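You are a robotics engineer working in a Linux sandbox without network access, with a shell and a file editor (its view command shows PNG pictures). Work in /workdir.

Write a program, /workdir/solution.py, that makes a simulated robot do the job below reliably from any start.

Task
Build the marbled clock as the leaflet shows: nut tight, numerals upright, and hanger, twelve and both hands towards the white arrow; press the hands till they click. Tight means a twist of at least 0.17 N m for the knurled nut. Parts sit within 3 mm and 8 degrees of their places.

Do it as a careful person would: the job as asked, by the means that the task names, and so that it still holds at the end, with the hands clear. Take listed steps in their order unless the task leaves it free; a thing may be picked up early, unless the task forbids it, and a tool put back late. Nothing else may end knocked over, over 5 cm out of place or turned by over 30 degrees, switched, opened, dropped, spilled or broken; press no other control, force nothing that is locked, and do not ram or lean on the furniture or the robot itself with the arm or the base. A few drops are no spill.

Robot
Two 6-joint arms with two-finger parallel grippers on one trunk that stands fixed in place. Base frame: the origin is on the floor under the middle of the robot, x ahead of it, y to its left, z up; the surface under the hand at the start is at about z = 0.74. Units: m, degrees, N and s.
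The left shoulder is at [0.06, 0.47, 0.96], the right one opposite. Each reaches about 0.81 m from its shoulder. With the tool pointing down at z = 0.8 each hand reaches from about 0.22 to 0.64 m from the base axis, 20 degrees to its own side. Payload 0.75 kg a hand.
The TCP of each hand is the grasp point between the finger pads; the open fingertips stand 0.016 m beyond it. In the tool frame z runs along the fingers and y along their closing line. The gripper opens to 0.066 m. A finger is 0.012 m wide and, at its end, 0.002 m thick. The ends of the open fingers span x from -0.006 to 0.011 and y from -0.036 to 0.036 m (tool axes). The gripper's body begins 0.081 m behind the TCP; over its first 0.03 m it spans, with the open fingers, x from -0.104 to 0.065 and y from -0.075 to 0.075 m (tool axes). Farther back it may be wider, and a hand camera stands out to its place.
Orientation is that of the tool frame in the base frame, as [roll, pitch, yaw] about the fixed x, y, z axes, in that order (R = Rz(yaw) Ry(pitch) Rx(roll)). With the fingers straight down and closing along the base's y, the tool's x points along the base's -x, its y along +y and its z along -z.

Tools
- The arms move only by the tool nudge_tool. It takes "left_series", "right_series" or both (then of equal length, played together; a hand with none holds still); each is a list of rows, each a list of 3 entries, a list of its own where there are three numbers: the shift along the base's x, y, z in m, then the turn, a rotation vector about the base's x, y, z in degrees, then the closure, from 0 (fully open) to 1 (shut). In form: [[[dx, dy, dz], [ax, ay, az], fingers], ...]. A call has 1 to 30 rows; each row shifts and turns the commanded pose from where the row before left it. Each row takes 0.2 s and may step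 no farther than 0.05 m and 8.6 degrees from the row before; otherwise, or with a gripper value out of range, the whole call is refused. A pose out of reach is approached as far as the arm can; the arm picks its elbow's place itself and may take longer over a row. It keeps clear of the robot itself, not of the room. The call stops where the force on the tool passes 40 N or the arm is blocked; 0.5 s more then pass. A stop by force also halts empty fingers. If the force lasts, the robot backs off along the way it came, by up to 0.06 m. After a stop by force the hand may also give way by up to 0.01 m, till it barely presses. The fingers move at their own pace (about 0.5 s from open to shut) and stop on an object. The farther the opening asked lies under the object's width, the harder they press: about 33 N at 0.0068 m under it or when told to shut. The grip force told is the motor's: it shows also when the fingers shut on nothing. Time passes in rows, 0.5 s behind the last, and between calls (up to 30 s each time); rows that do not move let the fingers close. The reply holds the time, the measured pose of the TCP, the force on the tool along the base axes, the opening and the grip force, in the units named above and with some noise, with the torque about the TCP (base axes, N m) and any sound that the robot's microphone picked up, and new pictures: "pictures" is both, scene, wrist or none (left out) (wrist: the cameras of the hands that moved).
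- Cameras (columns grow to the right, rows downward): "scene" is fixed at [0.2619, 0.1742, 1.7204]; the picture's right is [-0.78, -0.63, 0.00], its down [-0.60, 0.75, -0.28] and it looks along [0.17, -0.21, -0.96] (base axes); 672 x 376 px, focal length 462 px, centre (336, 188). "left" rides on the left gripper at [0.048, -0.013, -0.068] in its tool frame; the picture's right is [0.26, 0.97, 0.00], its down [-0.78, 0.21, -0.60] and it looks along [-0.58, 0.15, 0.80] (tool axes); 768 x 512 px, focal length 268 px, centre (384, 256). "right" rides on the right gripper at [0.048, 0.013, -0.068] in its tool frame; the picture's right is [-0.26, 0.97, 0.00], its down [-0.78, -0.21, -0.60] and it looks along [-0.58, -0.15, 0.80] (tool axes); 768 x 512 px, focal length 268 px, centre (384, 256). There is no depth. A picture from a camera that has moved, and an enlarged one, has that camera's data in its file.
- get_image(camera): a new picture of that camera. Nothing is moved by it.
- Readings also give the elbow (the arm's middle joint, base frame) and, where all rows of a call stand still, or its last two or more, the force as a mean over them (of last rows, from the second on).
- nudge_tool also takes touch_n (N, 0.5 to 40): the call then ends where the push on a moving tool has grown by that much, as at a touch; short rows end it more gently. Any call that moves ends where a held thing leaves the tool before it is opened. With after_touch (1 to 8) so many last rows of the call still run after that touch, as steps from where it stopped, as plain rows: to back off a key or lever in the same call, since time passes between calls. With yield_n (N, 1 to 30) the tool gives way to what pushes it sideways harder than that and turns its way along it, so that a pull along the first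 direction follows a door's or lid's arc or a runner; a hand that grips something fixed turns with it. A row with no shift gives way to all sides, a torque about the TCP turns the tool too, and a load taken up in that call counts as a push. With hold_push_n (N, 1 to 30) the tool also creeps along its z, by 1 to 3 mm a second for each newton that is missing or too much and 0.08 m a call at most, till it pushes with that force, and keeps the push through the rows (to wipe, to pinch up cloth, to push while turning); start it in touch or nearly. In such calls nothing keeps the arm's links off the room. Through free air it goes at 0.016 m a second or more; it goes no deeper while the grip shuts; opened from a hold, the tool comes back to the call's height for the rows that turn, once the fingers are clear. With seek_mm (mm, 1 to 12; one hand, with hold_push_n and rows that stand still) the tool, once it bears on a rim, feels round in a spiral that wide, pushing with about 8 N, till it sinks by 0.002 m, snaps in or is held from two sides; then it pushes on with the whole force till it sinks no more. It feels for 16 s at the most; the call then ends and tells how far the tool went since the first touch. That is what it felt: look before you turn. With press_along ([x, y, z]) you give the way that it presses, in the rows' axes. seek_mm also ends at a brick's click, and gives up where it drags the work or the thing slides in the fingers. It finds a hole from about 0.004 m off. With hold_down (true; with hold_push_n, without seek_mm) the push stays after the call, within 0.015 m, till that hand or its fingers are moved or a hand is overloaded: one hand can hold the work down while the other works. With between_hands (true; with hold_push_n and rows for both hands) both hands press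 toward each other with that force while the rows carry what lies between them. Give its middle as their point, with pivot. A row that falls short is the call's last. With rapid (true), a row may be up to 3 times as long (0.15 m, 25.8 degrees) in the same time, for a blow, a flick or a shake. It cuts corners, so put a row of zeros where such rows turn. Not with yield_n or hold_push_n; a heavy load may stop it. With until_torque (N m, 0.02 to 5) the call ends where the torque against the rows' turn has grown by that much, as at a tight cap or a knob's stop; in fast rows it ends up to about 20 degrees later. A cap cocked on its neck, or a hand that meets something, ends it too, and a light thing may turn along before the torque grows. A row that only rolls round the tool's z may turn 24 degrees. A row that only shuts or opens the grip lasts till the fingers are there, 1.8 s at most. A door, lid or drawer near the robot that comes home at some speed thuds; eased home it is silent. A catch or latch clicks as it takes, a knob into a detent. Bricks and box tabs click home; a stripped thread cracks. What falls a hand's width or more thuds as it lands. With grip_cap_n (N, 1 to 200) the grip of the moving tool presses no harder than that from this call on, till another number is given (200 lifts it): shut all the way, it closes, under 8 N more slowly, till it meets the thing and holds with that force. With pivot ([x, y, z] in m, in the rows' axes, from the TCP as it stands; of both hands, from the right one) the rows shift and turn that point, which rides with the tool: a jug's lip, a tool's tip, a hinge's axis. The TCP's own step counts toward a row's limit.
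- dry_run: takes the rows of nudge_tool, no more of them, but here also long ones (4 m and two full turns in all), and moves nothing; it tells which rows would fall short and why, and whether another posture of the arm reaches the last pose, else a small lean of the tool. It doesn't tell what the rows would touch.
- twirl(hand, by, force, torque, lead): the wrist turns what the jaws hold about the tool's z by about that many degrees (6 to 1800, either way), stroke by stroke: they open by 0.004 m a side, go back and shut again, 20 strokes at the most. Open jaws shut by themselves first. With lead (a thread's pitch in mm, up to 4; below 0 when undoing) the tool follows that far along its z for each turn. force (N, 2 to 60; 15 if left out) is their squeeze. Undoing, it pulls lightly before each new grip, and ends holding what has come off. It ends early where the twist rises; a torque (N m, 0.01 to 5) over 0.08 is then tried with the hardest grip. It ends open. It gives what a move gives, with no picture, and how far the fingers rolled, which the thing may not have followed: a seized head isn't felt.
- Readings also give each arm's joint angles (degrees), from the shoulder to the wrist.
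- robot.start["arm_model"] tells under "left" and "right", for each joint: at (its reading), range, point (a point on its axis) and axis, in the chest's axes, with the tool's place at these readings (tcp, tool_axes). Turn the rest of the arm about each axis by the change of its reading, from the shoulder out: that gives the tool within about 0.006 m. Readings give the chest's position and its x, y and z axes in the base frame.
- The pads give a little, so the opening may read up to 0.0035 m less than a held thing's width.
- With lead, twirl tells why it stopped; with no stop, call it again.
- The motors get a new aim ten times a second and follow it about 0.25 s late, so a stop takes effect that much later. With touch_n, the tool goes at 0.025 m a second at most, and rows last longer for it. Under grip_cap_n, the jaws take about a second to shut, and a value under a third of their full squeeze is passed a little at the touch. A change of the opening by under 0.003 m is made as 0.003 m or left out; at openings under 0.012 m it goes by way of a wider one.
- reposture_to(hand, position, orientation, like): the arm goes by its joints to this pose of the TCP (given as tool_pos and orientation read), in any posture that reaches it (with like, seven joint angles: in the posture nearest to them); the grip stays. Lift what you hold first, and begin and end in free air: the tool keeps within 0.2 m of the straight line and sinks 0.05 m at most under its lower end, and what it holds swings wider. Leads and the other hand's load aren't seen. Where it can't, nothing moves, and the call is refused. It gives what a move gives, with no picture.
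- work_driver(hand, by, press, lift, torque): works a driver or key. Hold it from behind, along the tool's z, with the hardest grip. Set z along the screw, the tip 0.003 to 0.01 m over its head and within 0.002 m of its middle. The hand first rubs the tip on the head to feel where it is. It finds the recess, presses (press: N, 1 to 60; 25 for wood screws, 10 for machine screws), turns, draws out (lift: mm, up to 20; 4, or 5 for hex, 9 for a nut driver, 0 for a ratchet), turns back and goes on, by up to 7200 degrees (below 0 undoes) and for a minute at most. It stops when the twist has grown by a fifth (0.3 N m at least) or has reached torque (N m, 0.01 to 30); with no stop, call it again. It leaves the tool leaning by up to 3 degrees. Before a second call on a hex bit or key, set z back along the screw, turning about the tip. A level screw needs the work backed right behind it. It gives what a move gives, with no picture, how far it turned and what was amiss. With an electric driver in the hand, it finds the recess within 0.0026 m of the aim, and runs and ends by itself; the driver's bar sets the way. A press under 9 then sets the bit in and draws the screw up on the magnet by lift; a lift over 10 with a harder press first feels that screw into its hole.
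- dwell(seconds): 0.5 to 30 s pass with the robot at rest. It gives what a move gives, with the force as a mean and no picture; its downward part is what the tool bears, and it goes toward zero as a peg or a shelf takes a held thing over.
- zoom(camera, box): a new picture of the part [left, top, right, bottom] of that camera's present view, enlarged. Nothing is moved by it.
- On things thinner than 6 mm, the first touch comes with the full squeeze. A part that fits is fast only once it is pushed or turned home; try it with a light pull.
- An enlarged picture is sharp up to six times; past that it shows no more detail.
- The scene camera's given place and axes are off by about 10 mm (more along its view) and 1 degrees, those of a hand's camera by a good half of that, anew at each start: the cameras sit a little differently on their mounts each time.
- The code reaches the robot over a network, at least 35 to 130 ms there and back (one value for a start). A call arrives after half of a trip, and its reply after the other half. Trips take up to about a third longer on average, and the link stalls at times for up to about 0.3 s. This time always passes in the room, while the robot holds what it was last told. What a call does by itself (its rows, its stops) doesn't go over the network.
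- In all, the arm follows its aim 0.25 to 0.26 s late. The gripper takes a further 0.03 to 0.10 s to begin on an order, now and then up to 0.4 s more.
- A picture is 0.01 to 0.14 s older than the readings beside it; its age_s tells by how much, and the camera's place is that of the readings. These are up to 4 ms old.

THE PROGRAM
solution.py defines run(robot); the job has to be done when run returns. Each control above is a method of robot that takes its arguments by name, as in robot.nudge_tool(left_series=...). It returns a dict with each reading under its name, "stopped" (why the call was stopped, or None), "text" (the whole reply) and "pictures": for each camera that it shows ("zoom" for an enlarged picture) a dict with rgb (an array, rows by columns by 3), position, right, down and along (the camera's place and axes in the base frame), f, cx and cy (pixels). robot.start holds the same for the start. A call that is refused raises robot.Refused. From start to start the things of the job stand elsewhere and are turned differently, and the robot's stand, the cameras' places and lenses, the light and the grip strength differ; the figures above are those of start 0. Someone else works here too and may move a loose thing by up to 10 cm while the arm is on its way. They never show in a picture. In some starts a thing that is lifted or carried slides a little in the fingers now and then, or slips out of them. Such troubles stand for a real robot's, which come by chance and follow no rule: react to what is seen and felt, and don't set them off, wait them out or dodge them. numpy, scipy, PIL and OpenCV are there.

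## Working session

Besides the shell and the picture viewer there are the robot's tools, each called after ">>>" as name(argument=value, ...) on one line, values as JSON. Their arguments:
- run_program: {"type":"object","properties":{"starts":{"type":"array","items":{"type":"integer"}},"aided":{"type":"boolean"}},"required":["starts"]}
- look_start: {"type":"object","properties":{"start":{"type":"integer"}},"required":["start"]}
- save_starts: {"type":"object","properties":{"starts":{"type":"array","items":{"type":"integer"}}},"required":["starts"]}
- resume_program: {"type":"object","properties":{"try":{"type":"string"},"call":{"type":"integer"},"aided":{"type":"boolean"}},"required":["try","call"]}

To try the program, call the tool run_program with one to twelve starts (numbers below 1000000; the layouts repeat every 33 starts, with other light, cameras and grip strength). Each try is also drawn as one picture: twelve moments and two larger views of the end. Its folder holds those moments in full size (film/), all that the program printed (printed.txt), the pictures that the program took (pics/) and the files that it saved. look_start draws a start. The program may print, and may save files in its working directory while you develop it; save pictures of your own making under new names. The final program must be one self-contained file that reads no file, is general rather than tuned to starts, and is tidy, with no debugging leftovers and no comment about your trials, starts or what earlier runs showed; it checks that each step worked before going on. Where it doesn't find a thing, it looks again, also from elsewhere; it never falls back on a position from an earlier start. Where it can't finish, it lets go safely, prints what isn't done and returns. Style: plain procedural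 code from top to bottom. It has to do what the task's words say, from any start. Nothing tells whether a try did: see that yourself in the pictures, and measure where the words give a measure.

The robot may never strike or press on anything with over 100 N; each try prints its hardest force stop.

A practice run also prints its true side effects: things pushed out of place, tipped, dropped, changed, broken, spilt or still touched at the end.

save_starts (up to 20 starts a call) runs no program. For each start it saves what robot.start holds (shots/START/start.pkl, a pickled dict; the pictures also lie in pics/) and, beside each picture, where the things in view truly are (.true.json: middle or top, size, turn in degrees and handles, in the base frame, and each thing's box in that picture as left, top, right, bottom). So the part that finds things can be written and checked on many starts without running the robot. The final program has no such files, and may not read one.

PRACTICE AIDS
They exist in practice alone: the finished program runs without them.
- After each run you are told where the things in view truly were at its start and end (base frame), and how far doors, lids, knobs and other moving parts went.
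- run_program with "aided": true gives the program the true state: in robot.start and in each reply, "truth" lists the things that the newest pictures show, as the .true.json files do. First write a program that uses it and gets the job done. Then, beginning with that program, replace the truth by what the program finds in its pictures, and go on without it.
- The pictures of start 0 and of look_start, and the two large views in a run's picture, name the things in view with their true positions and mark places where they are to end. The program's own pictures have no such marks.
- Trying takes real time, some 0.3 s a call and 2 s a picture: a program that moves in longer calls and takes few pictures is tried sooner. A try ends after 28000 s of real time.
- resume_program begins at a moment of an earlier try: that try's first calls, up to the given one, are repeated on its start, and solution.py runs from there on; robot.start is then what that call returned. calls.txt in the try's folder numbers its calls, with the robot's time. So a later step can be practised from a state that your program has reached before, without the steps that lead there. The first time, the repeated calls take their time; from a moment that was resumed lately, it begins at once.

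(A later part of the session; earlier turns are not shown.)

```bash
cd /workdir && cat src/p8_plan.py && cat src/p9a_handle.py
```

```text
# ---------------------------------------------------------------- planning how to take and put a part

REGRASP = 6.0   # the cost of setting a part down and taking it anew
NO_WAY = 60.0   # the cost where no way onward is known
TOPPLING = turn(1, 70)
SEAT_HEIGHT = {'hanger': 770.0, 'washer': 772.5, 'face': FACE_TOP, 'nut': 792.0, 'hour': 797.5, 'minute': 808.5}
NUT_SEATED = 786.5
BELOW_FACE = FACE_TOP - FACE_THICKNESS - 3
CREEP = 1.5   # how far the last turn of the nut takes the face and the hanger with it
LET_GO_ABOVE = {'hanger': 3.5, 'washer': 5.5}   # the fingertips reach below these thin parts


def widths(name):
    """How wide a part is where the fingers take it, and how far they open for that."""
    return (13.8, 19.2) if name == 'face' else (2 * PARTS[name]['radius'], 2 * PARTS[name]['radius'] + 11)


def grasps(name):
    """The ways of taking a part, as poses of the tool in the part's frame, and their costs."""
    part = PARTS[name]
    if name == 'face':   # by the web between a socket and the rim, with a corner of one fingertip in the socket
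        socket, side, lean = (a.ravel() for a in np.meshgrid(np.arange(0, 360, 90), (90, -90), (-35, 25, 35, 45)))
        web = turn(2, socket) @ shift(73.1, 0, -3.7) @ turn(1, 4) @ turn(2, side)
        return web @ pinch((0.5, 0, 0), 0, lean) @ shift(5 * np.sign(lean), 0, 0), 2.0 * (abs(lean) != 35)
    headings, leans = np.arange(0, 360, 10.0), np.arange(-175, 180, 10.0)
    if part['kind'] == 'pointer':   # two more leans keep the gripper off the board all through turning a hand over
        headings, leans = np.arange(0, 360, 22.5), np.r_[leans, -139, 128]
    heading, lean = (a.ravel() for a in np.meshgrid(headings, leans))
    askew, rise = abs(np.sin(np.radians(heading))), 5 * np.sin(np.radians(lean))
    lowest, cost = np.full(len(lean), min(1.2 - part['half'], -2.5)), np.zeros(len(lean))
    if part['kind'] == 'plate':
        cost[askew > 0.1] = np.inf
    if part['kind'] == 'pointer':   # its hub has eight flats; along the blade, the fingers must stay over that
        lowest[askew > 0.55] = -0.3
        cost = np.where((askew > 0.2) & (abs(lean) > 60), np.inf, 5.0 * (askew > 0.55) + 4.0 * (heading % 45 == 0))
    point = vector(rise + 0.5 * part['core'][0] * np.cos(np.radians(heading)), 0,
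                   (lowest + abs(rise)) * np.where(abs(lean) < 90, 1, -1))
    possible = np.isfinite(cost)
    return (turn(2, heading) @ pinch(point, 0, lean))[possible], cost[possible]


def crooked_grasps(name, room):
    """Level pinches round a part as it happens to lie, good only for fetching it to where there is room.

    The pads must cover the part nearly to where it is widest between them, or they would squeeze it out.
    """
    part, P = PARTS[name], WORLD[name]
    choices = np.meshgrid(np.arange(0, 360, 5.0), np.arange(-55, 56, 10.0), np.arange(-1.5, 8, 1.5), (0, 3.5, 7))
    heading, lean, up, short = (a.ravel() for a in choices)
    rise = 5 * np.sin(np.radians(lean))
    point = vector(rise - short * np.sign(lean), 0, abs(rise) - 3.3 + up)
    G = inverse(P) @ shift(*apply(P, part['core'] / 2)) @ turn(2, heading) @ pinch(point, 0, lean)
    along = abs(G[:, 0, 1]) * (part['kind'] in ('plate', 'pointer'))
    across = np.sin(2 * np.radians(slope(G[:, :3, 1]))) ** 2
    possible = np.isfinite(pair_costs(name, P[None], G, room)).any((0, 1)) & (along < 0.55)
    G, cost = G[possible], (8 * across + 8 * along ** 2 + abs(up) / 1.5 + short / 2)[possible]
    x, y, z = apply(inverse(G), np.vstack([part['bodies'][0] * [1, 1, share] for share in (1, 0.5, 0)])).T
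    on_pad = (z < 15) & (x > -0.5 - 0.344 * (16 - z)) & (x < 7.4 + 0.196 * (16 - z))
    uncovered = np.ptp(y, axis=0) - np.where(on_pad, y, -99).max(0) + np.where(on_pad, y, 99).min(0)
    return G[uncovered < 2.5], (cost + 3 * uncovered)[uncovered < 2.5]


def seats(name):
    """The poses that a part may have on the clock."""
    face = WORLD['face'] if STATE['face_on'] else shift(0, 0, FACE_TOP)
    if name in PEGS:
        return (face @ shift(*apply(turn(2, PEGS[name]), [SOCKET_RADIUS, 0, 4.5])))[None]
    heading = bearing(face[:3, 0]) / 2 + CREEP * (name in ('hanger', 'face'))
    seat = shift(*face[:2, 3], SEAT_HEIGHT[name]) @ turn(2, heading)
    if PARTS[name]['kind'] == 'ring':
        return (seat @ turn(2, np.arange(0, 360, 10.0))[:, None] @ turn(0, [0, 180])).reshape(-1, 4, 4)
    return seat[None]


def places(name):
    """The poses in which a part may be let go on the clock."""
    return raised(seats(name), LET_GO_ABOVE.get(name, 0))


def room_for(name, margins=(3, 7, 14)):
    """The heights of all but one part, widened by the margins for the fingers' ends, their roots and the gripper,
    and the heights that the fingers' ends meet lower down than the face."""
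    heights = height_map([name])
    aloft = [other for other, T in WORLD.items() if T[2, 3] > FACE_TOP - 5]
    return [widened(heights, radius) for radius in margins] + [widened(height_map([name] + aloft), margins[0])]


def pair_costs(name, poses, G, room, give=0.0, shut=False):
    """For both arms, every pose of a part and every grasp: how awkward that is; infinite if it can't be done."""
    up = poses[:, 2, :3]
    askew = abs(up @ G[:, :3, 1].T) * np.where(toppling(name, poses), 0.4, 1)[:, None]
    i, j = np.nonzero((up @ G[:, :3, 2].T < -0.3 + give / 40) & (askew < 0.17 + give / 20))
    T = poses[i] @ G[j]
    ends, roots = finger_points(*((0, 0) if shut else widths(name)))

    def gap(points, heights, low_down=None):
        X = apply(T, points)
        ground = height_under(heights, X)
        if low_down is not None:
            ground = np.where(X[..., 2] < BELOW_FACE, height_under(low_down, X), ground)
        return (X[..., 2] - ground).min(-1) + give

    least = -2.2 if PARTS[name]['half'] < 2 else 0.2   # thin parts are taken with the fingertips on the ground
    body = gap(GRIPPER, room[2])
    clear = (gap(ends, room[0], room[3]) > least) & (gap(roots, room[1]) > 3) & (body > 5)
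    i, j, T, body = i[clear], j[clear], T[clear], body[clear]
    lean = 90 - slope(T[:, :3, 0])
    cost = ((lean - 20) / 30) ** 2 + (askew[i, j] / 0.12) ** 2 + 2.0 * (gap(ends, room[1]) < least) + (body < 12)
    costs = np.full((2, len(poses), len(G)), np.inf)
    for k, hand in enumerate(SIDE):
        costs[k, i, j] = cost + effort(hand, T) if len(T) else 0
    return costs


def attitudes_on_the_way(name):
    """How a part may be set down: as it lies now, upright, on its side if it is a peg to be turned over,
    and on the point of its blade, from where it topples upright, if it is a hand to be turned over."""
    kind, tilt = PARTS[name]['kind'], slope(WORLD[name][:3, 2])
    turns = [frame(WORLD[name][:3, :3]) if tilt > 15 else np.eye(4)] + [np.eye(4)] * int(tilt > 15)
    if kind == 'ring':
        turns.append(turn(0, 180))
    if kind in ('ring', 'peg') and 15 < min(tilt, 180 - tilt) < 75:
        turns += list(turns[0] @ turn(2, [-40, -20, 20, 40]))
    if kind == 'peg' and tilt > 100:
        turns += list(turn(1, 90) @ turn(2, np.arange(0, 360, 20.0)))
    if kind == 'pointer' and tilt > 60:
        turns.append(TOPPLING)
    return np.array(turns)


def stages(name, turns, room):
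    """Poses for setting a part down on the board in some attitudes, clear of the clock and of all else."""
    spots = vector(np.arange(-120, 121, 30)[:, None], np.arange(-255, 256, 30), BOARD).reshape(-1, 3)
    spots = spots[(norm(spots[:, :2]) > 125) & (height_under(widened(room[2], 14), spots) <= BOARD)]
    spots = spots[::len(spots) // 12 + 1][:12 * (name != 'face')]
    corners = np.vstack(PARTS[name]['bodies'])
    turns = shift(0, 0, 6 * toppling(name, turns) - apply(turns, corners)[..., 2].min(-1)) @ turns
    poses = shift(*spots.T)[:, None, None] @ turn(2, np.arange(0, 360, 45.0))[:, None] @ turns
    X = apply(poses, np.vstack([corners[::3], PARTS[name]['skin']]))
    free = (height_under(room[2], X) <= BOARD) & (norm(X[..., :2]) > 95) & (abs(X[..., :2]) < [155, 295]).all(-1)
    return poses[free.all(-1)]


def toppling(name, poses):
    return (PARTS[name]['kind'] == 'pointer') & (norm(poses[..., 2, :3] - TOPPLING[2, :3]) < 1e-6)


def first_grasp(name, G, rest, room, doubt, give=0.0):
    """The least cost of taking a part and of the rest of its way, with the arm and the grasp for that."""
    if not len(G):
        return np.inf, None, None
    total = pair_costs(name, WORLD[name][None], G, room, give)[:, 0] + rest
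    total += doubt * STATE['random'].random(rest.shape)
    total += [[0.7 * ARM[hand]['parked']] for hand in SIDE]
    k, j = np.unravel_index(total.argmin(), total.shape)
    note('plan', name, list(SIDE)[k], 'total', total[k, j], 'lean', 90 - slope((WORLD[name] @ G[j])[:3, 0]), 'G', untwist(G[j])[:3], G[j][:3, 1])  #DEV
    return total[k, j], list(SIDE)[k], G[j]


def turn_known(name, poses):
    """Whether a part's turn can be seen in some poses; a numeral shows only on an upright peg."""
    return (name not in PEGS) | (slope(poses[..., :3, 2]) < 15)


def plan(name, aside, doubt):
    """Begins the cheapest way of a part to its seat, or else aside; the doubt varies the choice.

    Gives the arm (None if the part can't be taken), the grasp, whether that is a true one, the poses for
    setting the part down on the way, and what the rest of the way costs from each of them.
    """
    G, preference = grasps(name)
    room = room_for(name)
    turns = attitudes_on_the_way(name)
    S = stages(name, turns, room)
    direct = pair_costs(name, places(name), G, room).min(1)
    table = pair_costs(name, S, G, room)
    staged = np.full(direct.shape, np.inf)
    for _ in range(3):
        rest = np.minimum(staged[:, None], np.where(turn_known(name, S)[:, None], direct[:, None], np.inf))
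        onward = REGRASP + (table + rest + preference).min((0, 2), initial=NO_WAY)
        onward[toppling(name, S)] = onward.min(initial=NO_WAY) + 4
        staged = (table + onward[:, None]).min(1, initial=np.inf)
    rest = preference + (np.minimum(direct, staged) if turn_known(name, WORLD[name]) and not aside else staged)
    choices = [(*first_grasp(name, G, rest, room, doubt), True, S, onward)]
    if choices[0][0] > NO_WAY / 2 and name != 'face' and STATE['random'].random() > doubt / 6:
        choices.append((*first_grasp(name, G, rest + 10, room, doubt, give=4), True, S, onward))
        same = (norm(S[:, 2, :3] - turns[0, 2, :3]) < 1e-6) | toppling(name, S)
        S, onward, (G, preference) = S[same], onward[same], crooked_grasps(name, room)
        rest = (pair_costs(name, S[::3], G, room) + onward[::3, None]).min(1, initial=np.inf)
        choices.append((*first_grasp(name, G, rest + preference, room, doubt), False, S, onward))
    total, hand, *way = min(choices, key=lambda choice: choice[0] + 10 * doubt * STATE['random'].random())
    return hand if np.isfinite(total) else None, *way


def plan_drag(name, doubt):
    """The arm, its pose on top of a part and the way for dragging that clear of edges and nearer to the arm.

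    A corner of the shut fingertips hooks into the part's hole where it can, for they slide on a smooth top.
    """
    part, P, heights = PARTS[name], WORLD[name], height_map([name])
    top = np.r_[P[:2, 3], np.vstack(bodies_at(name, P)[:1 + (name in PEGS)])[:, 2].max()]
    corners = np.vstack(bodies_at(name, P))
    ways = np.vstack([ring(length, 0, 16) for length in (20, 45)])
    ground = height_under(heights, top + ways)
    on_the_way = height_under(heights, corners + ways[:, None, None] * np.linspace(0.4, 1, 4)[:, None, None])
    crowded = sum(height_under(widened(heights, radius), top + ways) > ground + 2 for radius in (12, 18, 24, 30))
    cost = 40 * (on_the_way > corners[:, 2].min() + 3).mean((1, 2)) + crowded + 4 * (ground < min(BOARD, top[2] - 17))
    cost += 3 * doubt * STATE['random'].random(len(ways))
    spots = np.vstack([[0, 0, 0], ring(0.6 * part['radius'], 0, 6)])
    choices = np.meshgrid(np.arange(0, 360, 10.0), (-45, -35, -25, 15, 25, 35), range(len(spots)))
    heading, lean, spot = (a.ravel() for a in choices)
    G = inverse(P) @ pinch(top + spots[spot], heading, lean) @ shift(5 * np.sign(lean), 0, 0)
    slipping = np.where(spot > 0, 12, 3 * (abs(lean) < 30)) if part['holes'] else 2 * (spot > 0)
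    poses = shift(*np.vstack([[0, 0, 0], ways]).T) @ P
    roomy, tight = (pair_costs(name, poses, G, room_for(name, margins), 3.0, shut=True)
                    for margins in ((3, 7, 14), (1, 2, 4)))
    costs = np.minimum(roomy, tight + 4)
    total = costs[:, :1] + costs[:, 1:] + cost[:, None] + slipping
    k, i, j = np.unravel_index(total.argmin(), total.shape)
    note('plan drag', name, list(SIDE)[k], total.min(), cost[i], ways[i], spot[j], heading[j], lean[j])  #DEV
    return list(SIDE)[k] if np.isfinite(total.min()) else None, G[j], ways[i]


def best_target(hand, name, poses, onward=0.0):
    """Of some poses for the held part, the one that suits its grip best, and the cost."""
    costs = pair_costs(name, poses, inverse(ARM[hand]['grip'])[None], room_for(name), 3.0)
    costs = costs[list(SIDE).index(hand), :, 0] + onward
    return (poses[costs.argmin()], costs.min()) if len(poses) else (None, np.inf)


# ---------------------------------------------------------------- taking and putting

# How far over its seat a part meets the opening that takes it.
ENTRY = {'hanger': 35.0, 'washer': 31.0, 'face': 33.5, 'nut': 20.0, 'hour': 13.5, 'minute': 4.5,
         **dict.fromkeys(PEGS, 7.0)}
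FINE = (1.5, 1.0, 0.7, 0.5)
WRIST = np.array([0, 0, 0, 1, 1, 0])


def backed(T, distance):
    """The tool's pose drawn back along the fingers, and as much upward unless the face is over them."""
    way = np.array([0, 0, not under_face(fingertips(T) + ring(6, 0))]) - T[:3, 2]
    return shift(*way / norm(way) * distance) @ T


def settle(hand, T, tolerance=0.8):
    """Goes to T in free air, and again while the readings show the fingertips off it."""
    for _ in range(4):
        glide(hand, T, 5)
        if norm(miss(hand, T)) < tolerance:
            break


def relax(hand):
    """Takes back what the command leads the joints by, so that the tool stops pushing."""
    arm = ARM[hand]
    send(hand, [arm['q'] + arm['lag']], False)
    arm['slack'] = within_slack(arm['command'] - arm['lag'] - arm['q'], arm['q'])


def holding(hand):
    return ARM[hand]['opening'] > 4.5


def look_again(hand, name):
    """Finds a part from just over the place where it was seen. None if it no longer lies there."""
    view = look(hand)
    if name == 'face':
        return fit_face(view, WORLD[name], [3, 3, 1, 1, 1, 3])
    views, spread = [zoom_on(hand, np.vstack(bodies_at(name, WORLD[name])))], [3, 3, 1, 1.5, 1.5, 4]
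    rough, outline_share = fit_part(name, views, WORLD[name], spread, (4, 2.5, 1.5), [colour_mask(views[0], name)])
    T, share = max((fit_part(name, views, WORLD[name], spread, FINE, start=start) for start in (rough, WORLD[name])),
                   key=lambda fit: fit[1])
    note('again', name, untwist(inverse(WORLD[name]) @ T), outline_share, share)  #DEV
    return T if share + 0.5 * outline_share > 0.6 else None


def measure_held(hand):
    """Finds how the part sits between the fingers. Gives whether that could be seen."""
    arm = ARM[hand]
    name = arm['holds']
    DEV['tag'] = 'held_' + name  #DEV
    if name == 'face':
        T = fit_face(snap(hand), tool(hand) @ arm['grip'], [3, 3, 3, 4, 4, 3])
    else:
        views = [zoom_on(hand, apply(tool(hand) @ arm['grip'], 1.15 * np.vstack(PARTS[name]['bodies'])))]
        guess, closing = tool(hand) @ arm['grip'], tool(hand)[:3, 1]
        across = np.cross(closing, guess[:3, 2]) / norm(np.cross(closing, guess[:3, 2]))
        axes, spread = frame(np.c_[across, closing, np.cross(across, closing)]), [2.5, 0.5, 2.5, 1.5, 8, 10]
        rough, _ = fit_part(name, views, guess, spread, (5, 4, 2.5, 1.5), [colour_mask(views[0], name)], axes)
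        T, share = max((fit_part(name, views, guess, spread, FINE, None, axes, start) for start in (rough, guess)),
                       key=lambda fit: fit[1])
        T, match = read_numeral(name, views, T) if name in PEGS else (T, 1.0)
        note('held', name, untwist(inverse(guess) @ T), 'outline', _, 'share', share, 'match', match, 'opening', arm['opening'])  #DEV
        T = T if share > 0.4 and match > 0.8 else None
    if T is not None:
        arm['grip'] = inverse(tool(hand)) @ T
    return T is not None


def let_go(hand):
    """Opens the fingers, draws them off and gives where the part was."""
    arm = ARM[hand]
    place = (tool(hand) @ arm['grip'])[:3, 3]
    if not holding(hand):
        print('A part has slipped from the fingers:', arm['holds'])
    relax(hand)
    set_opening(hand, widths(arm['holds'])[1], False)
    way = raised if arm['holds'] == 'face' else backed
    arm['holds'] = None
    glide(hand, way(tool(hand), 10), 3, False)
    glide(hand, raised(aim(hand), 20))
    return place


def approach(hand, name, G):
    """Brings the open fingers near a grasp and looks at the part again. Gives its pose, None if it has gone."""
    use(hand)
    ARM[hand]['asked'] = widths(name)[1]
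    travel(hand, backed(WORLD[name] @ G, 28))
    DEV['tag'] = 'pick_' + name  #DEV
    P = look_again(hand, name)
    del WORLD[name]
    return P


def drag(name, doubt):
    """Slides a part that can't be taken towards open ground, under the shut fingertips. Gives where it went."""
    place = apply(WORLD[name], PARTS[name]['core'])
    hand, G, way = plan_drag(name, doubt)
    P = approach(hand, name, G) if hand else WORLD.pop(name)
    if hand is None or P is None:
        return place
    set_opening(hand, 0, grip_cap_n=200)
    settle(hand, raised(P @ G, 6))
    glide(hand, raised(P @ G, -5), 2, False)
    note('drag', name, way, 'height', -miss(hand, P @ G)[2], ARM[hand]['force'])  #DEV
    glide(hand, shift(*way) @ aim(hand), 3, False)
    glide(hand, raised(aim(hand), 25), 4)
    board_may_have_slid(2.0)
    return place + 0.7 * way


def take_hold(hand, name, G, true=True):
    """Shuts the fingers on a part. Gives whether they hold it; for a true grasp, by the width that it has there."""
    arm = ARM[hand]
    P = approach(hand, name, G)
    if P is None:
        return False
    T = P @ G
    if name == 'face':
        settle(hand, raised(T, 7))
        trim(hand, raised(T, 7), 0.4)
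    else:
        settle(hand, backed(T, 14), 1.2)
        settle(hand, backed(T, 5))
    glide(hand, T, 2, False)
    if name != 'face' and miss(hand, T)[2] < -1.5:
        glide(hand, raised(aim(hand), miss(hand, T)[2]), 2, False)
    x, _, z = apply(inverse(tool(hand)), P[:3, 3])
    grip = frame(inverse(G)[:3, :3], [x, inverse(G)[1, 3], z])
    arm.update(holds=name, origin=P, grip=grip, first_grip=grip)
    m = miss(hand, T)  #DEV
    set_opening(hand, 0, False, grip_cap_n=10 if name == 'washer' else 200)
    note('picked', name, 'miss', m, 'opening', arm['opening'], 'q', arm['q'])  #DEV
    if not holding(hand) or true and arm['opening'] < 0.6 * widths(name)[0]:
        let_go(hand)
    return arm['holds'] is not None


def pick(hand, name, G, true):
    """Takes a part by a grasp, slides it from under the face if need be, and lifts it. Gives whether it is held."""
    arm = ARM[hand]
    if take_hold(hand, name, G, true):
        while under_face(np.vstack(bodies_at(name, arm['origin']))):
            outward = shift(*(arm['origin'] - WORLD['face'])[:2, 3] * 6 / from_face(arm['origin'][:3, 3]), 0.3)
            arm['origin'] = outward @ arm['origin']
            glide(hand, outward @ aim(hand), 3, False)
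        glide(hand, raised(aim(hand), 8), 2, False)
        glide(hand, raised(aim(hand), 24), 5)
        if holding(hand):
            return True
        let_go(hand)
    return False


def carry(hand, pose):
    """Brings the held part to a pose in free air. Gives whether it is there and still held."""
    arm = ARM[hand]
    height = TRAVEL_HEIGHT + 30 * (PARTS[arm['holds']]['kind'] == 'pointer')
    for _ in range(3):
        stopped = travel(hand, pose @ inverse(arm['grip']), height)['stopped']
        if not (stopped and 'left the tool' in stopped and holding(hand)):
            break
    return holding(hand) and not stopped


def set_down(hand, pose, measured):
    """Lowers the held part till it touches the board at a pose. Gives whether it has got there."""
    arm = ARM[hand]
    if not carry(hand, raised(pose, 22)):
        return False
    look(hand)
    planned = arm['grip']
    if measured and measure_held(hand) and best_target(hand, arm['holds'], pose[None])[1] == np.inf:
        arm['grip'] = planned
    T = pose @ inverse(arm['grip'])
    settle(hand, raised(T, 6), 1.5)
    glide(hand, raised(T, -1.5), 2, False)
    return True


def lower(hand, seat):
    """Lowers the held part to its seat. Gives whether it got there.

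    The arm pushes it down lightly, while the wrist keeps it over the seat and, where it is held up,
    slides it round in a widening spiral, pulling as hard as the friction needs.
    """
    arm = ARM[hand]
    name, point, T = arm['holds'], arm['grip'][:3, 3], seat @ inverse(arm['grip'])
    error = miss(hand, T)
    wanted = lowest = -error[2]
    stuck, pull = 0, 0.5
    while holding(hand) and stuck < 30:
        height, radius = -error[2], 0.3 + 0.08 * stuck
        if name in STATE['clicked'] or height < min(1 + 0.6 * stuck, ENTRY[name] / 2 + 0.06 * stuck, 3.4):
            return True
        wanted = max(min(wanted, height - 3 - stuck / 10), -3 - stuck / 10)
        q = joints_for(hand, raised(T, wanted))
        q[3:5] += (arm['q'] - joints_for(hand, raised(T, wanted if stuck else height)))[3:5]
        q[5] += 2.5 * np.sin(stuck) * (name in PEGS and stuck > 3)
        path = [q + wrist_bend(hand, error)]
        if stuck:
            push = vector(0, 0, 0.6 * (wanted - height))
            path = [q + wrist_bend(hand, error + radius * way) + WRIST * yield_for(hand, point, push + pull * way)
                    for way in turn(2, 120 * stuck + np.array([0, 40, 80]))[:, :3, 0]]
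        send(hand, commands_along(hand, path), wanted > ENTRY[name] + 2 and not stuck)
        slid, error = norm((miss(hand, T) - error)[:2]), miss(hand, T)
        note('lower', stuck, 'wanted', wanted, 'height', -error[2], 'off', -error[:2], 'pull', pull, 'F', arm['force'])  #DEV
        pull = np.clip(pull + 0.3 * (1.73 * radius - slid) * (stuck > 0), 0, 2.5)
        stuck, lowest = (0, -error[2]) if -error[2] < lowest - 1.3 else (stuck + 1, lowest)
    return False


def point_along(hand, seat):
    """Turns the held part about its hole till it points the way of its seat. Gives whether it does."""
    arm = ARM[hand]
    for attempt in range(4):
        relax(hand)
        if not attempt or PARTS[arm['holds']]['kind'] != 'pointer':   # the flats of a hub don't slip
            measure_held(hand)
        T = tool(hand) @ arm['grip']
        error = wrap(bearing(seat[:3, 0]) - bearing(T[:3, 0]))
        note('point', error, T[:3, 3], slope(T[:3, 2]))  #DEV
        if abs(error) < 1.5:
            break
        glide(hand, shift(*T[:3, 3]) @ turn(2, error) @ shift(*-T[:3, 3]) @ aim(hand), 2, False)
    return abs(error) < 4


def follow_face(view):
    """Refits the face on the clock. Gives how far above its true height it appears."""
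    T = fit_face(view, WORLD['face'], [1.5, 1.5, 1, 0.3, 0.3, 3])
    if T is None:
        return 0.0
    WORLD['face'] = shift(*T[:2, 3], FACE_TOP) @ turn(2, bearing(T[:3, 0]))
    return T[2, 3] - FACE_TOP


def sight_seat(hand, name, near):
    """Looks at the clock and the held part. Gives its place that is most like a pose; None if the grip won't do."""
    DEV['tag'] = 'over_' + name  #DEV
    view = look(hand)
    offset = follow_face(view) if STATE['face_on'] else 0.0
    if not measure_held(hand):
        return None
    seat, cost = best_target(hand, name, places(name), 10 * abs(places(name) - near)[:, :3, :3].max((1, 2)))
    return raised(seat, offset) if np.isfinite(cost) else None


def is_fast(hand):
    """Pulls the held part up a little and puts it back. Gives whether the clock came along."""
    relax(hand)
    start = aim(hand)
    glide(hand, raised(start, 12), 2, False)
    T = fit_face(snap(hand), raised(WORLD['face'], 4), [1.5, 1.5, 5, 2, 2, 3])
    glide(hand, start, 2, False)
    note('fast', None if T is None else untwist(T))  #DEV
    return T is not None and T[2, 3] > FACE_TOP + 2.5


def press(hand):
    """Presses the held hand down its shaft, harder and harder, till it clicks. Gives whether it is fast.

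    The wrist is kept from giving way meanwhile.
    """
    arm = ARM[hand]
    name = arm['holds']
    start, drift = arm['q'], np.zeros(6)
    for force in (6, 9, 12, 15, 19, 23, 28, 34, 40):
        if name in STATE['clicked'] or not holding(hand):
            break
        lead = yield_for(hand, arm['grip'][:3, 3], np.array([0, 0, -force]))
        if send(hand, [start + arm['lag'] + lead + within_slack(3 * lead, start) - drift], False)['stopped']:
            break
        drift[3:] += 0.8 * (arm['q'] - start)[3:]
        note('press', force, untwist(tool(hand) @ arm['grip']), arm['force'], arm['q'] - start, arm['opening'])  #DEV
    if name not in STATE['clicked'] and holding(hand) and is_fast(hand):
        STATE['clicked'].add(name)
    return name in STATE['clicked']


def bring_home(hand, name, seat):
    """Lowers the held part to its seat, points it, and presses it if it is a hand. Gives whether it is home."""
    kind = PARTS[name]['kind']
    home = lower(hand, seat)
    if home and kind not in ('ring', 'peg'):
        pointed = point_along(hand, seat)
        if kind == 'pointer':
            home = name in STATE['clicked'] or pointed and press(hand)
    board_may_have_slid(1.0)
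    return home


def put_on(hand, name, seat):
    """Carries the held part on to the clock. Gives False if it must be set down and taken anew for that."""
    arm = ARM[hand]
    ahead = (seat @ inverse(arm['grip']))[:2, 0]
    for _ in range(3):
        over = carry(hand, shift(*ahead * -27 * (name in PEGS), ENTRY[name] + 14) @ seat)
        seat = sight_seat(hand, name, seat) if over else None
        if seat is None:
            break
        settle(hand, raised(seat, ENTRY[name] + 9) @ inverse(arm['grip']), 2.0)
        if bring_home(hand, name, seat) or not holding(hand):
            return True
        relax(hand)
        glide(hand, raised(tool(hand), miss(hand, seat @ inverse(arm['grip']))[2] + ENTRY[name] + 10), 3, False)
    return not holding(hand)


def put_back(hand):
    """Sets the held part down where it was taken."""
    arm = ARM[hand]
    if holding(hand):
        arm['grip'] = arm['first_grip']
        set_down(hand, arm['origin'], False)


def move(name, aside, doubt):
    """Takes a part and puts it on its seat, or down again where it can be taken better. Gives where it was let go."""
    origin = WORLD[name]
    hand, G, true, S, onward = plan(name, aside, doubt)
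    if hand is None:
        return drag(name, doubt)
    if not pick(hand, name, G, true):
        return apply(origin, PARTS[name]['core'])
    arm = ARM[hand]
    measured = true and measure_held(hand)
    seat, direct = best_target(hand, name, places(name))
    stage, staged = best_target(hand, name, S, onward)
    note('targets', name, 'direct', direct, 'staged', staged, measured)  #DEV
    grip = arm['grip']
    if aside or not measured or direct >= staged or not put_on(hand, name, seat):
        arm['grip'] = grip
        if staged == np.inf:
            arm['grip'], measured = arm['first_grip'], False
            stage, staged = best_target(hand, name, S, onward)
        if staged == np.inf or not set_down(hand, stage, measured):
            put_back(hand)
    return let_go(hand)


def reseat(name, doubt):
    """Brings home a part that is on the shaft already, without taking it off. Gives where it is."""
    pose = WORLD[name]
    cost, hand, G = first_grasp(name, *grasps(name), room_for(name), doubt)
    note('reseat', name, hand, untwist(pose))  #DEV
    if np.isfinite(cost) and take_hold(hand, name, G):
        seat = sight_seat(hand, name, pose)
        if seat is not None:
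            bring_home(hand, name, seat)
        let_go(hand)
    return pose[:3, 3]
```

```bash
cd /workdir && cat src/p5_see.py && cat src/p7_find.py && cat dev/lib.py
```

```text
# ---------------------------------------------------------------- seeing the small parts

# Per colour: the range of its hue (the bearing of its chroma) and its least strength.
HUES = {'red': (-25, 15, 0.5), 'green': (-135, -108, 0.4), 'yellow': (-102, -62, 0.36), 'orange': (-98, -58, 0.3),
        'brass': (-112, -62, 0.36), 'wood': (-62, -42, 0.33)}
ARROW = np.array([[91, -14, BOARD], [91, 14, BOARD], [121, 0, BOARD]])


def hue_mask(rgb, colour):
    tint = vector(*chroma(rgb))
    low, high, least = HUES[colour]
    mask = (bearing(tint) > low) & (bearing(tint) < high) & (norm(tint) > least)
    return mask | (rgb[..., :2].min(-1) > 250) if colour == 'brass' else mask


def grey_mask(view, rgb, colour):
    """Where a view is grey, and lighter or darker than the board or the table about it."""
    red, blue = chroma(rgb)
    grey = (red > -0.085) & (red < 0.09) & (blue > -0.2) & (blue < 0.16) & (view['hidden'] == 0)
    x, y, _ = np.moveaxis(on_level(view, vector(*np.indices(grey.shape)[::-1]), BOARD), -1, 0)
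    on_board = (abs(x) < 159.5) & (abs(y) < 299.5)
    table = ~on_board & grey & (x > -195) & (x < 230) & (abs(y) < 330)
    light, green = rgb[..., 1], on_board & (greenness(rgb) > 0.5)
    board_light = np.percentile(light[green], 70) if green.sum() > 500 else 150
    sigma = 20 * view['f'] / (view['camera'][2, 3] - BOARD) / 8
    around = [cv2.resize(blur(np.float32(a[::8, ::8]), sigma), grey.shape[::-1]) for a in (light * table, table)]
    table_light = (around[0] + 0.01 * board_light) / (around[1] + 0.008)
    if colour == 'black':
        dark = (rgb.max(-1) < 0.33 * board_light) & (red < 0.15)
        return dark | grey & np.where(on_board, light < board_light, light < 0.6 * table_light)
    least = 0.55 * board_light
    return grey & np.where(on_board, light > least, light > np.minimum(1.1 * table_light, 250))


def leaflet_in(view):
    """Where a view shows the leaflet itself, without the margin that the arms keep from its ends."""
    foot, half = STATE['leaflet']
    ground = apply(inverse(foot), on_level(view, vector(*np.indices(view['hidden'].shape)[::-1]), TABLE))
    return (ground[..., 0] > 0) & (abs(ground[..., 1]) < half - 10)


def colour_mask(view, name):
    """1 where a view has a part's colour, 0 where it hasn't, and a half where that can't be told."""
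    rgb, colour = blur(view['rgb'], 0.8), PARTS[name]['colour']
    mask = hue_mask(rgb, colour) if colour in HUES else grey_mask(view, rgb, colour)
    unknown = view['hidden'].copy()
    if colour in ('white', 'steel', 'brass') and not view['held']:
        paint(unknown, project(view, ARROW))
        unknown |= leaflet_in(view)
    mask = ndimage.binary_fill_holes(mask & (unknown == 0))
    return np.where(unknown > 0, 0.5, mask).astype(np.float32)


def pixels_per_mm(view, point):
    return view['f'] / apply(inverse(view['camera']), point)[2]


def face_rims(name, eye):
    """The edges of the flat side that a part turns to an eye, which is given in the part's frame."""
    part = PARTS[name]
    z = np.sign(eye[2]) * part['half']
    rims = [round_rim(radius, z, 16, x, hole=True) for x, radius in part['holes']]
    if part['kind'] != 'plate':
        rims.append(round_rim(part['radius'] - (0.8 if part['kind'] == 'peg' and z > 0 else 0), z, 48))
    return np.vstack(rims) if abs(eye[2]) > 0.3 * norm(eye) else np.zeros((0, 6))


def from_face(points):
    """How far some points are from the face's axis."""
    return norm((points - WORLD['face'][:3, 3])[..., :2])


def part_edges(view, name, T, reach, mask=None):
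    """Finds a part's edges within so many mm of a pose: by its outline in a mask, or else all of them by contrast.

    Gives the points in the part's frame, the edges' pixels, their normals and which were found.
    """
    camera, bodies = inverse(T) @ view['camera'], PARTS[name]['bodies']
    scale = pixels_per_mm(view, T[:3, 3])
    points, normals = outline(view, bodies, camera, scale)
    if PARTS[name]['kind'] == 'peg':
        points, normals = points[points[:, 2] > -4.51], normals[points[:, 2] > -4.51]
    rims = face_rims(name, camera[:3, 3])
    if mask is None and len(rims):
        points, normals = np.vstack([points, rims[:, :3]]), np.vstack([normals, rim_normals(view, rims, camera)])
    pixels = project(view, points, camera)
    seen = sample(view['hidden'] if mask is None else np.uint8(mask == 0.5), pixels[None], 1)[0] == 0
    if 'face' in WORLD and T[2, 3] < WORLD['face'][2, 3] - 14:
        seen &= from_face(on_level(view, pixels, WORLD['face'][2, 3] - 4)) > FACE_RADIUS + 3
    if seen.sum() < 8:
        return points[:0], pixels[:0], normals[:0], seen[:0]
    edges, found = search_edges(view, pixels[seen], normals[seen], max(reach * scale, 1.5), mask)
    return points[seen], edges, normals[seen], found


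def fit_part(name, views, guess, spread, reaches, masks=None, axes=np.eye(4), start=None):
    """Lays a part's edges over those in some views. Gives its pose and the share of edges that agree.

    The spread tells how far the guess may be off along and about the axes.
    """
    prior = np.diag(1 / np.asarray(spread, float) ** 2)
    about = frame(axes[:3, :3], guess[:3, 3])
    rest = inverse(about) @ guess
    v = np.zeros(6) if start is None else untwist(inverse(about) @ start @ inverse(rest))
    scales = [pixels_per_mm(view, guess[:3, 3]) for view in views]
    if min(scales) < 0:
        return guess, 0.0
    for reach in reaches:
        matches = [part_edges(view, name, about @ twist(v) @ rest, reach, mask)
                   for view, mask in zip(views, masks or [None] * len(views))]

        def misfit(v):
            T = about @ twist(v) @ rest
            return np.concatenate([((project(view, apply(T, points)) - edges) * normals).sum(1)[found] / scale
                                   for view, scale, (points, edges, normals, found) in zip(views, scales, matches)])

        v, _ = solve_pose(misfit, v, prior, reach / 3, 2)
    count = sum(len(match[0]) for match in matches)
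    return about @ twist(v) @ rest, (abs(misfit(v)) < reaches[-1] / 2).sum() / max(count, 30 * len(views))


def under_face(points):
    """Whether any of some points lie under the face, or nearly so."""
    if 'face' not in WORLD:
        return False
    return from_face(points).min() < FACE_RADIUS + 4 and points[..., 2].min() < WORLD['face'][2, 3] - 14


def gap_under(name, T, heights):
    """How far a part is from resting on what is under it; on the clock and on the face that can't be told."""
    points = np.vstack(bodies_at(name, T) + [T[:3, 3] - [0, 0, PARTS[name]['half']]])
    if norm(T[:2, 3]) < 30 or 'face' in WORLD and from_face(T[:3, 3]) < FACE_RADIUS and not under_face(points):
        return 0.0
    return (points[:, 2] - height_under(heights, points)).min()


def attitudes(name):
    """Ways in which a part might lie, each with all its turns about the vertical that must be told apart."""
    kind, yaws = PARTS[name]['kind'], turn(2, np.arange(0, 360, 4.0))
    if kind == 'plate':
        return [yaws]
    if kind == 'pointer':
        return [yaws @ turn(1, 8 * abs(np.sin(np.radians(roll)))) @ turn(0, roll) for roll in range(0, 360, 45)]
    return [turn(2, [yaw]) @ turn(1, tilt) for tilt, step in ((0, 360), (22, 60), (43, 30), (66, 30), (88, 24))
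            for yaw in range(0, 360, step)]


def stem_evidence(views, T):
    """From -1 to 1: whether a peg's stem shows where this pose puts it in sight."""
    votes = []
    for view in views:
        eye = apply(inverse(T), view['camera'][:3, 3])
        colours = sample(view['rgb'], project(view, apply(T, rectangle(-2, 2, -2, 2, -10)))[None])
        votes.append((2 * hue_mask(colours, 'wood').mean() - 1) * (eye[2] < 0.3 * norm(eye)))
    return np.mean(votes)


def squared(T):
    """The pose made level or upright, where it is nearly so."""
    axis = np.cross(T[:3, 2], [0, 0, 1]) + 1e-9
    excess = (slope(T[:3, 2]) + 45) % 90 - 45
    return frame((twist(np.r_[0, 0, 0, axis / norm(axis) * excess * (abs(excess) < 13)]) @ T)[:3, :3], T[:3, 3])


def at_rest(name, views, heights, T, share):
    """Refits a part as lying square on what is under it, view by view. Gives its pose and the gain in its share."""
    gap = gap_under(name, squared(T), heights)
    resting = raised(squared(T), -gap * (abs(gap) < 9))
    poses, shares = zip(*(fit_part(name, [view], resting, [3, 3, 0.1, 0.1, 0.1, 4], (4, 2.5) + FINE) for view in views))
    if np.mean(shares) > share - 0.1 and norm(poses[0][:3, 3] - poses[1][:3, 3]) < 4:
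        return poses[0] @ twist(untwist(inverse(poses[0]) @ poses[1]) / 2), max(0, np.mean(shares) - share)
    return T, 0.0


def search_part(name, views, around):
    """Finds how a part lies near a place, in views from two sides. Gives its pose and a score, 0 if it isn't there."""
    part, heights = PARTS[name], height_map([*WORLD, 'leaflet'])
    masks = [colour_mask(view, name) for view in views]
    coarse, fine = ([blur(mask, sigma * pixels_per_mm(view, around)) for view, mask in zip(views, masks)]
                    for sigma in (0.5 * part['radius'], 1.0))

    def cover(images, points):
        return sum(sample(image, project(view, points)) for view, image in zip(views, images))

    steps = np.arange(-26, 27, 1.0)
    grid = around * [1, 1, 0] + vector(steps[:, None, None], steps[:, None], np.arange(742, 805, 1.0))
    core = grid.reshape(-1, 3)[cover(coarse, grid).argmax()]
    places = shift(*(core + 3 * np.array(list(itertools.product((0, -1, 1), repeat=3)))).T)
    skin = part['skin']
    rough = []
    for turns in attitudes(name):
        guesses = (places[:, None] @ turns @ shift(*-part['core'])).reshape(-1, 4, 4)
        guess = guesses[cover(fine, apply(guesses, skin)).mean(-1).argmax()]
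        rough.append(fit_part(name, views, guess, [6, 6, 6, 2, 2, 4], (4, 2.5, 1.5), masks))
    tries = []
    for T, outline_share in rough[:1] + sorted(rough[1:], key=lambda fit: -fit[1])[:7]:
        for T in [T, T @ turn(0, 180)] if part['kind'] == 'peg' else [T]:
            T, share = fit_part(name, views, T, [2, 2, 2, 6, 6, 6], FINE)
            stem = stem_evidence(views, T) if part['kind'] == 'peg' else 0
            afloat = max(abs(gap_under(name, T, heights)) - 2, 0)
            tries.append((share + 0.5 * outline_share + 0.2 * stem - 0.03 * afloat, share, outline_share, T))
    tries.sort(key=lambda entry: -entry[0])
    finals = []
    for score, share, outline_share, T in tries[:3 if part['kind'] == 'pointer' else 1]:
        T, gain = at_rest(name, views, heights, T, share)
        finals.append((score + gain / 2, share, outline_share, T))
    score, share, outline_share, T = max(finals, key=lambda entry: entry[0])
    note('search', name, T[:3, 3], 'tilt', slope(T[:3, 2]), 'outline', outline_share, 'share', share, 'gap', gap_under(name, T, heights), 0.0, score)  #DEV
    return T, score * (score > 0.75 and share > 0.4 and outline_share > 0.5)


# The pegs' numerals in cells of 0.5 mm; the middle of the head lies under the ninth row.
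NUMERALS = dict(zip(PEGS, zip(*(row.split() for row in """
......++.........+++++.... .....++++..... .....++++..... .....+++......
....####+.......#######+.. ...########... ....######+... ...+######+...
..+######......#########+. ..##########.. ...########+.. ..#########...
.+#######.....####+.+####. .+###...+###.. ..####..+###.. ..###+..####..
.###+####.....###+...+###. .+##+....###+. ..###....++... .+###....###..
.++..####.....+++....+###. .........###.. .+##+......... .###+....###+.
.....####............####. ........+###.. .###+..++..... .###+....+###.
.....####...........+###+. .....++####... .###+#####+... .####....####.
.....####..........+####.. .....####+.... .##########+.. .+###+..+####.
.....####.........+####... .....######... .####+..+###.. ..###########.
.....####........+####.... ........+###.. .###+....###+. ...######+###.
.....####.......#####..... .........+##+. .###+....+##+. ....++++.+##+.
.....####......+###+...... ..++.....+###. .+##+....+##+. .........###+.
.....####.....+###+....... .###+....####. .+###....###+. ..+++....###..
.....####.....####+++++++. .+###+..+###+. ..###+..+###.. ..###+..###+..
.###########+.###########+ ..##########.. ..+########+.. ..#########...
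.###########+.###########+ ...+#######... ...+######+... ...#######....
.+++++++++++..+++++++++++. .....++++..... ......+++..... .....+++......
.......................... .............. .............. ..............
.......................... .............. .............. ..............
.......................... .............. +++++++++++++. +++++++++++++.
.......................... .............. ############## ##############
.......................... .............. ############## ##############
""".strip().splitlines()))))


def read_numeral(name, views, T):
    """Turns a peg's pose about its axis until its x points up the numeral. Gives that and how well it matches."""
    views = [view for view in views if slope(apply(inverse(T), view['camera'][:3, 3]) - [0, 0, 4.5]) < 68]
    if not views:
        return T, 0.0
    images = [np.log(blur(view['rgb'][..., 1], 0.3 * pixels_per_mm(view, T[:3, 3])) + 10) for view in views]
    steps = 8.75 - 0.5 * np.arange(36)
    grid = vector(steps[:, None], steps, 4.5)
    inside = norm(grid[..., :2]) < 8.8
    x, y, _ = grid[inside].T
    shades = np.linalg.qr(np.array([x ** i * y ** j for i in range(4) for j in range(4 - i)]).T)[0]

    def detail(values):
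        values = values - values @ shades @ shades.T
        return values / (norm(values)[..., None] + 1e-6)

    cells = np.array([['.+#'.index(c) for c in row.center(36, '.')] for row in NUMERALS[name]], np.float32)
    ink = detail(blur(np.pad(cells, ((9, 4), (0, 0))), 0.7)[inside])

    def match(turns):
        points = apply(T @ shift(*np.indices((5, 5)).reshape(2, -1, 1) * 0.4 - 0.8, 0) @ turn(2, turns), grid[inside])
        return np.mean([abs(detail(sample(image, project(view, points))) @ ink).max(0)
                        for view, image in zip(views, images)], 0)

    turns = np.arange(0, 360, 6.0)
    turns = turns[match(turns).argmax()] + np.arange(-5, 5.1, 0.5)
    scores = match(turns)
    return T @ turn(2, turns[scores.argmax()]), scores.max()


# ---------------------------------------------------------------- finding the parts on the table

TINTS = {'yellow': -88, 'orange': -73, 'brass': -84}
TWINS = {'three': 'nine', 'nine': 'three'}
SURVEYS = (([(x, y) for y in (-160, 130) for x in (-110, 110)[::1 if y < 0 else -1]], 940, 0),
           ([(x, y) for x in (-130, 20, 170) for y in (-250, -90, 70, 230)], 880, 60),
           ([(x, y) for x in (150, 0, -150) for y in (200, 0, -200)], 900, -70))


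def tint_doubt(name, colours):
    """How far the hue of some pixels is from that of a part which has others of like colour."""
    if PARTS[name]['colour'] not in TINTS:
        return 0.0
    return abs(bearing(np.median(vector(*chroma(colours)), axis=0)) - TINTS[PARTS[name]['colour']]) / 15


def spots_in(view, name):
    """Places where a view of the table has a patch of a part's colour, each with a doubt that it is that part."""
    part = PARTS[name]
    if name == 'face':
        mask = marbled(view)
    else:
        mask = (colour_mask(view, name) > 0.7) & ~covered(view)
    patches = mask.astype(np.uint8)
    depth = cv2.distanceTransform(patches, cv2.DIST_L2, 3)
    if part['kind'] == 'pointer':   # a hand may lie across the arrow
        paint(patches, project(view, ARROW))
        labels = ndimage.label(~grown(~grown(patches, 2), 2))[0] * mask
    else:
        labels = ndimage.label(depth > 1.2)[0]
    spots = []
    for label in np.unique(labels[depth >= 3]):
        rows, columns = np.nonzero(labels == label)
        x, y, _ = on_level(view, [columns.mean(), rows.mean()], BOARD)
        on_face = STATE['face_on'] and np.hypot(x, y) < FACE_RADIUS + 10
        level = 786 if name == 'face' or on_face else 757 if abs(x) < 165 and abs(y) < 305 else 747
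        points = on_level(view, np.c_[columns, rows], level)
        middle = points[depth[rows, columns].argmax()] if part['kind'] == 'pointer' else points.mean(0)
        size = sorted(cv2.minAreaRect(np.float32(points[:, :2]))[1], reverse=True)
        doubt = abs(np.log((np.array(size) + 1) / (np.ptp(np.vstack(part['bodies']), axis=0)[:2] + 1))) @ [3, 1.5]
        doubt += tint_doubt(name, view['rgb'][rows, columns]) + (abs(middle[:2]).max() < 45 or on_face)
        doubt += max(-185 - middle[0], middle[0] - 235, abs(middle[1]) - 305, 0) / 10
        spots.append((doubt, middle))
    return spots


def place_leaflet(views):
    """Finds the line on which the leaflet's slanting front stands, and where along it the leaflet is."""
    edges = [np.minimum(norm(vector(*np.gradient(blur(view['rgb'].mean(-1), 1)))), 5) - 2.5 for view in views]

    def evidence(feet, ys):
        pixels = [project(view, apply(feet, vector(0, ys, 0))) for view in views]
        seen = [sample(view['hidden'], p, 1) == 0 for view, p in zip(views, pixels)]
        return sum(sample(np.float32(image), p) * s for image, p, s in zip(edges, pixels, seen)) / (sum(seen) + 0.1)

    feet = (shift(np.arange(175, 250, 1.0), 0, TABLE)[:, None] @ turn(2, np.arange(-10, 10.1, 0.5))).reshape(-1, 4, 4)
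    scores = evidence(feet, np.arange(-110, 111, 3)).mean(1)
    foot = feet[scores.argmax()]
    along = evidence(foot @ shift(np.arange(-5, 4), 0, 0), np.arange(-370, 371)).max(0)
    middle = np.convolve(along, np.ones(421), 'valid').argmax() - 160
    note('leaflet', untwist(foot @ shift(-3, middle, 0)), scores.max(), 0)  #DEV
    if scores.max() > 1.2:
        STATE['leaflet'] = foot @ shift(-3, middle, 0), 222


def views_of(point, height, sideways=(0,), heading=None, radius=None):
    """Goes and looks at a point of the table; with a radius, the views are enlarged to so much about it."""
    hand, poses = viewpoints(point, height, sideways, heading=heading)
    views = []
    for T in poses:
        use(hand)
        ARM[hand]['asked'] = WIDEST
        travel(hand, T)
        view = look(hand)
        views.append(view if radius is None else zoom_on(hand, point + ring(radius, 0)))
    return views


def inspect_face(around):
    """Looks at the face from near by and enters its pose."""
    for heading in (None, 90, -90):
        for view in views_of(around, 900, heading=heading):
            spots = [middle for doubt, middle in spots_in(view, 'face') if doubt < 2 and norm(middle - around) < 70]
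            guess = shift(*(spots[0] if spots else around))
            for spread in ([15, 15, 15, 8, 8, 3], [3, 3, 3, 3, 3, 2]):
                guess = None if guess is None else fit_face(view, guess, spread, any_turn=True)
            if guess is not None:
                WORLD['face'] = guess @ turn(2, -90 * round(bearing(guess[:3, 0]) / 90))
                return


def inspect(name, around):
    """Looks closely at a place from two sides and enters the part there, or a missing one of like colour."""
    WORLD.pop(name, None)
    if name == 'face':
        return inspect_face(around)
    DEV['tag'] = 'inspect_' + name  #DEV
    views = views_of(around, 850, (-50, 50), radius={'plate': 45, 'pointer': 55}.get(PARTS[name]['kind'], 28))
    if len(views) < 2:
        return
    alike = [other for other in PARTS if PARTS[other]['colour'] in TINTS and other not in WORLD]
    fits = []
    for other in alike if name in alike else [name]:
        T, score = search_part(other, views, around)
        colours = sample(views[0]['rgb'], project(views[0], apply(T, PARTS[other]['skin']))[None])[0]
        fits.append((score > 0, score - 0.1 * tint_doubt(other, colours), other, T))
    there, score, name, T = max(fits, key=lambda fit: fit[:2])
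    if not there or any(norm(T[:3, 3] - known[:3, 3]) < 4 for other, known in WORLD.items() if other != 'face'):
        return
    if name in PEGS:
        T, match = read_numeral(name, views, T)
        if name in TWINS and read_numeral(TWINS[name], views, T)[1] > max(match + 0.1, 0.8):
            if TWINS[name] in WORLD:
                WORLD[name] = WORLD[TWINS[name]]
            name, T = TWINS[name], read_numeral(TWINS[name], views, T)[0]
    WORLD[name] = T


def find(names, near=None):
    """Looks for parts about a place, then all over the table, then again from other sides."""
    for places, height, heading in (() if near is None else (([near], 920, None),)) + SURVEYS:
        DEV['tag'] = 'survey'  #DEV
        views = [view for place in places
                 for view in views_of(place, height, (0,) if len(places) > 1 else (-45, 45), heading)]
        if not WORLD:
            place_leaflet(views)
        for name in names:
            tried = []
            while name not in WORLD and len(tried) < 4:
                spots = [spot for view in views for spot in spots_in(view, name)
                         if spot[0] < (2.5 if len(places) == 1 else 4) and all(norm(spot[1] - p) > 20 for p in tried)]
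                if not spots:
                    break
                tried.append(min(spots, key=lambda spot: spot[0])[1])
                note('try', name, tried[-1], min(spot[0] for spot in spots))  #DEV
                inspect(name, tried[-1])
        if all(name in WORLD for name in names):
            return True
    return False


def forget_moved(names):
    """Looks over the table and forgets those parts whose colour no longer shows where they were."""
    DEV['tag'] = 'moved'  #DEV
    views = [view for place in SURVEYS[0][0] for view in views_of(place, SURVEYS[0][1], heading=0)]
    for name in set(names) & set(WORLD):
        skin = apply(WORLD[name], PARTS[name]['skin'])
        cover = [sample(np.float32(colour_mask(view, name) > 0.7), project(view, skin)[None]).mean() for view in views]
        note('cover', name, np.array(cover))  #DEV
        if max(cover) < 0.5:
            del WORLD[name]
import glob, os, sys, json
exec(''.join(open(f).read() for f in sorted(glob.glob('/workdir/src/p[0-9]*.py'))+['/workdir/src/dev_hooks.py']))
VERB=[False]
def note(*a):
    if VERB[0]: print(*[round(float(x), 2) if isinstance(x, (float, np.floating)) else x for x in a])
def load(f,state=True):
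    d=pickle.load(open(f,'rb'))
    if state:
        STATE.update(leaflet=(shift(185,0,TABLE),330),random=np.random.default_rng(0));STATE.update(d['STATE']);ARM.update(d['ARM']);WORLD.clear();WORLD.update(d['WORLD']);DEV['truth']=d['truth']
    if 'view' not in d: return d
    v=d['view'];v['rgb']=cv2.imdecode(d['png'],1)[...,::-1].astype(np.float32);v['hidden']=np.zeros(v['rgb'].shape[:2],np.uint8)
    if v['hand']!='scene': hide_fingers(v,v['hand'])
    v['truth']=d['truth'];v.setdefault('held',None);return v
def save(f,im): cv2.imwrite('/workdir/pics/'+f,np.clip(im,0,255).astype(np.uint8)[...,::-1])
def tile(ims,nc,sc=1):
    h=max(i.shape[0] for i in ims);w=max(i.shape[1] for i in ims)
    W=np.zeros((h*((len(ims)+nc-1)//nc),w*nc,3),np.float32)
    for k,i in enumerate(ims): W[k//nc*h:k//nc*h+i.shape[0],k%nc*w:k%nc*w+i.shape[1]]=i if i.ndim==3 else i[...,None]
    return W if sc==1 else cv2.resize(W,None,fx=sc,fy=sc,interpolation=cv2.INTER_AREA if sc<1 else cv2.INTER_CUBIC)
def dots(im,uv,col=(255,0,255),r=1.0,k=1):
    for u,v in np.reshape(uv,(-1,2)):
        if abs(u)<3000 and abs(v)<3000: cv2.circle(im,(int(((u+.5)*k-.5)*16),int(((v+.5)*k-.5)*16)),int(r*16),col,-1,cv2.LINE_AA,4)
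    return im
def label(im,t,col=(255,255,0)):
    im=np.ascontiguousarray(np.clip(im,0,255).astype(np.uint8));cv2.putText(im,str(t),(3,14),0,0.45,(0,0,0),3,cv2.LINE_AA);cv2.putText(im,str(t),(3,14),0,0.45,col,1,cv2.LINE_AA);return im
def flat(view,T,x0,x1,y0,y1,k=8,grid=5):
    """resample the plane z=0 of frame T; x to the right, y up"""
    xs=x0+(np.arange((x1-x0)*k)+.5)/k;ys=y1-(np.arange((y1-y0)*k)+.5)/k
    X=np.stack(np.broadcast_arrays(xs[None,:],ys[:,None],0.),-1)
    im=np.ascontiguousarray(np.clip(sample(view['rgb'],project(view,apply(T,X))),0,255).astype(np.uint8))
    if grid:
        o=im.copy()
        for x in range(int(np.ceil(x0/grid))*grid,x1,grid):
            cv2.line(o,(int((x-x0)*k),0),(int((x-x0)*k),9999),(0,255,255),1)
            if x%(2*grid)==0: cv2.putText(im,str(x),(int((x-x0)*k)+1,10),0,.35,(255,255,0),1);cv2.putText(o,str(x),(int((x-x0)*k)+1,10),0,.35,(255,255,0),1)
        for y in range(int(np.ceil(y0/grid))*grid,y1,grid):
            cv2.line(o,(0,int((y1-y)*k)),(9999,int((y1-y)*k)),(0,255,255),1)
            if y%(2*grid)==0: cv2.putText(im,str(y),(0,int((y1-y)*k)-1),0,.35,(255,255,0),1);cv2.putText(o,str(y),(0,int((y1-y)*k)-1),0,.35,(255,255,0),1)
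        im=cv2.addWeighted(im,.65,o,.35,0)
    return im

def draw(view,name,T,size=200,mm=None,mask=None):
    """crop about a part with its model's edges"""
    k=pixels_per_mm(view,T[:3,3]);mm=mm or (70 if PARTS[name]['kind'] in('plate','pointer') else 42)
    c=project(view,apply(T,np.vstack(PARTS[name]['bodies']).max(0)/2+np.vstack(PARTS[name]['bodies']).min(0)/2));z=size/(mm*k)
    M=np.array([[z,0,size/2-z*c[0]],[0,z,size/2-z*c[1]]])
    src=view['rgb'] if mask is None else view['rgb']*(.4+.6*mask[...,None])
    im=np.ascontiguousarray(cv2.warpAffine(blur(src,max(.01,.4/z)),M,(size,size)).astype(np.uint8))
    cam=inverse(T)@view['camera'];P=np.vstack([outline(view,PARTS[name]['bodies'],cam,1.5*k)[0],face_rims(name,cam[:3,3])[::2,:3]])
    dots(im,project(view,P,cam)*z+M[:,2],(255,0,255),.7)
    dots(im,project(view,np.array([[6,0,PARTS[name]['half']]]),cam)*z+M[:,2],(0,0,255),2)
    return im
```

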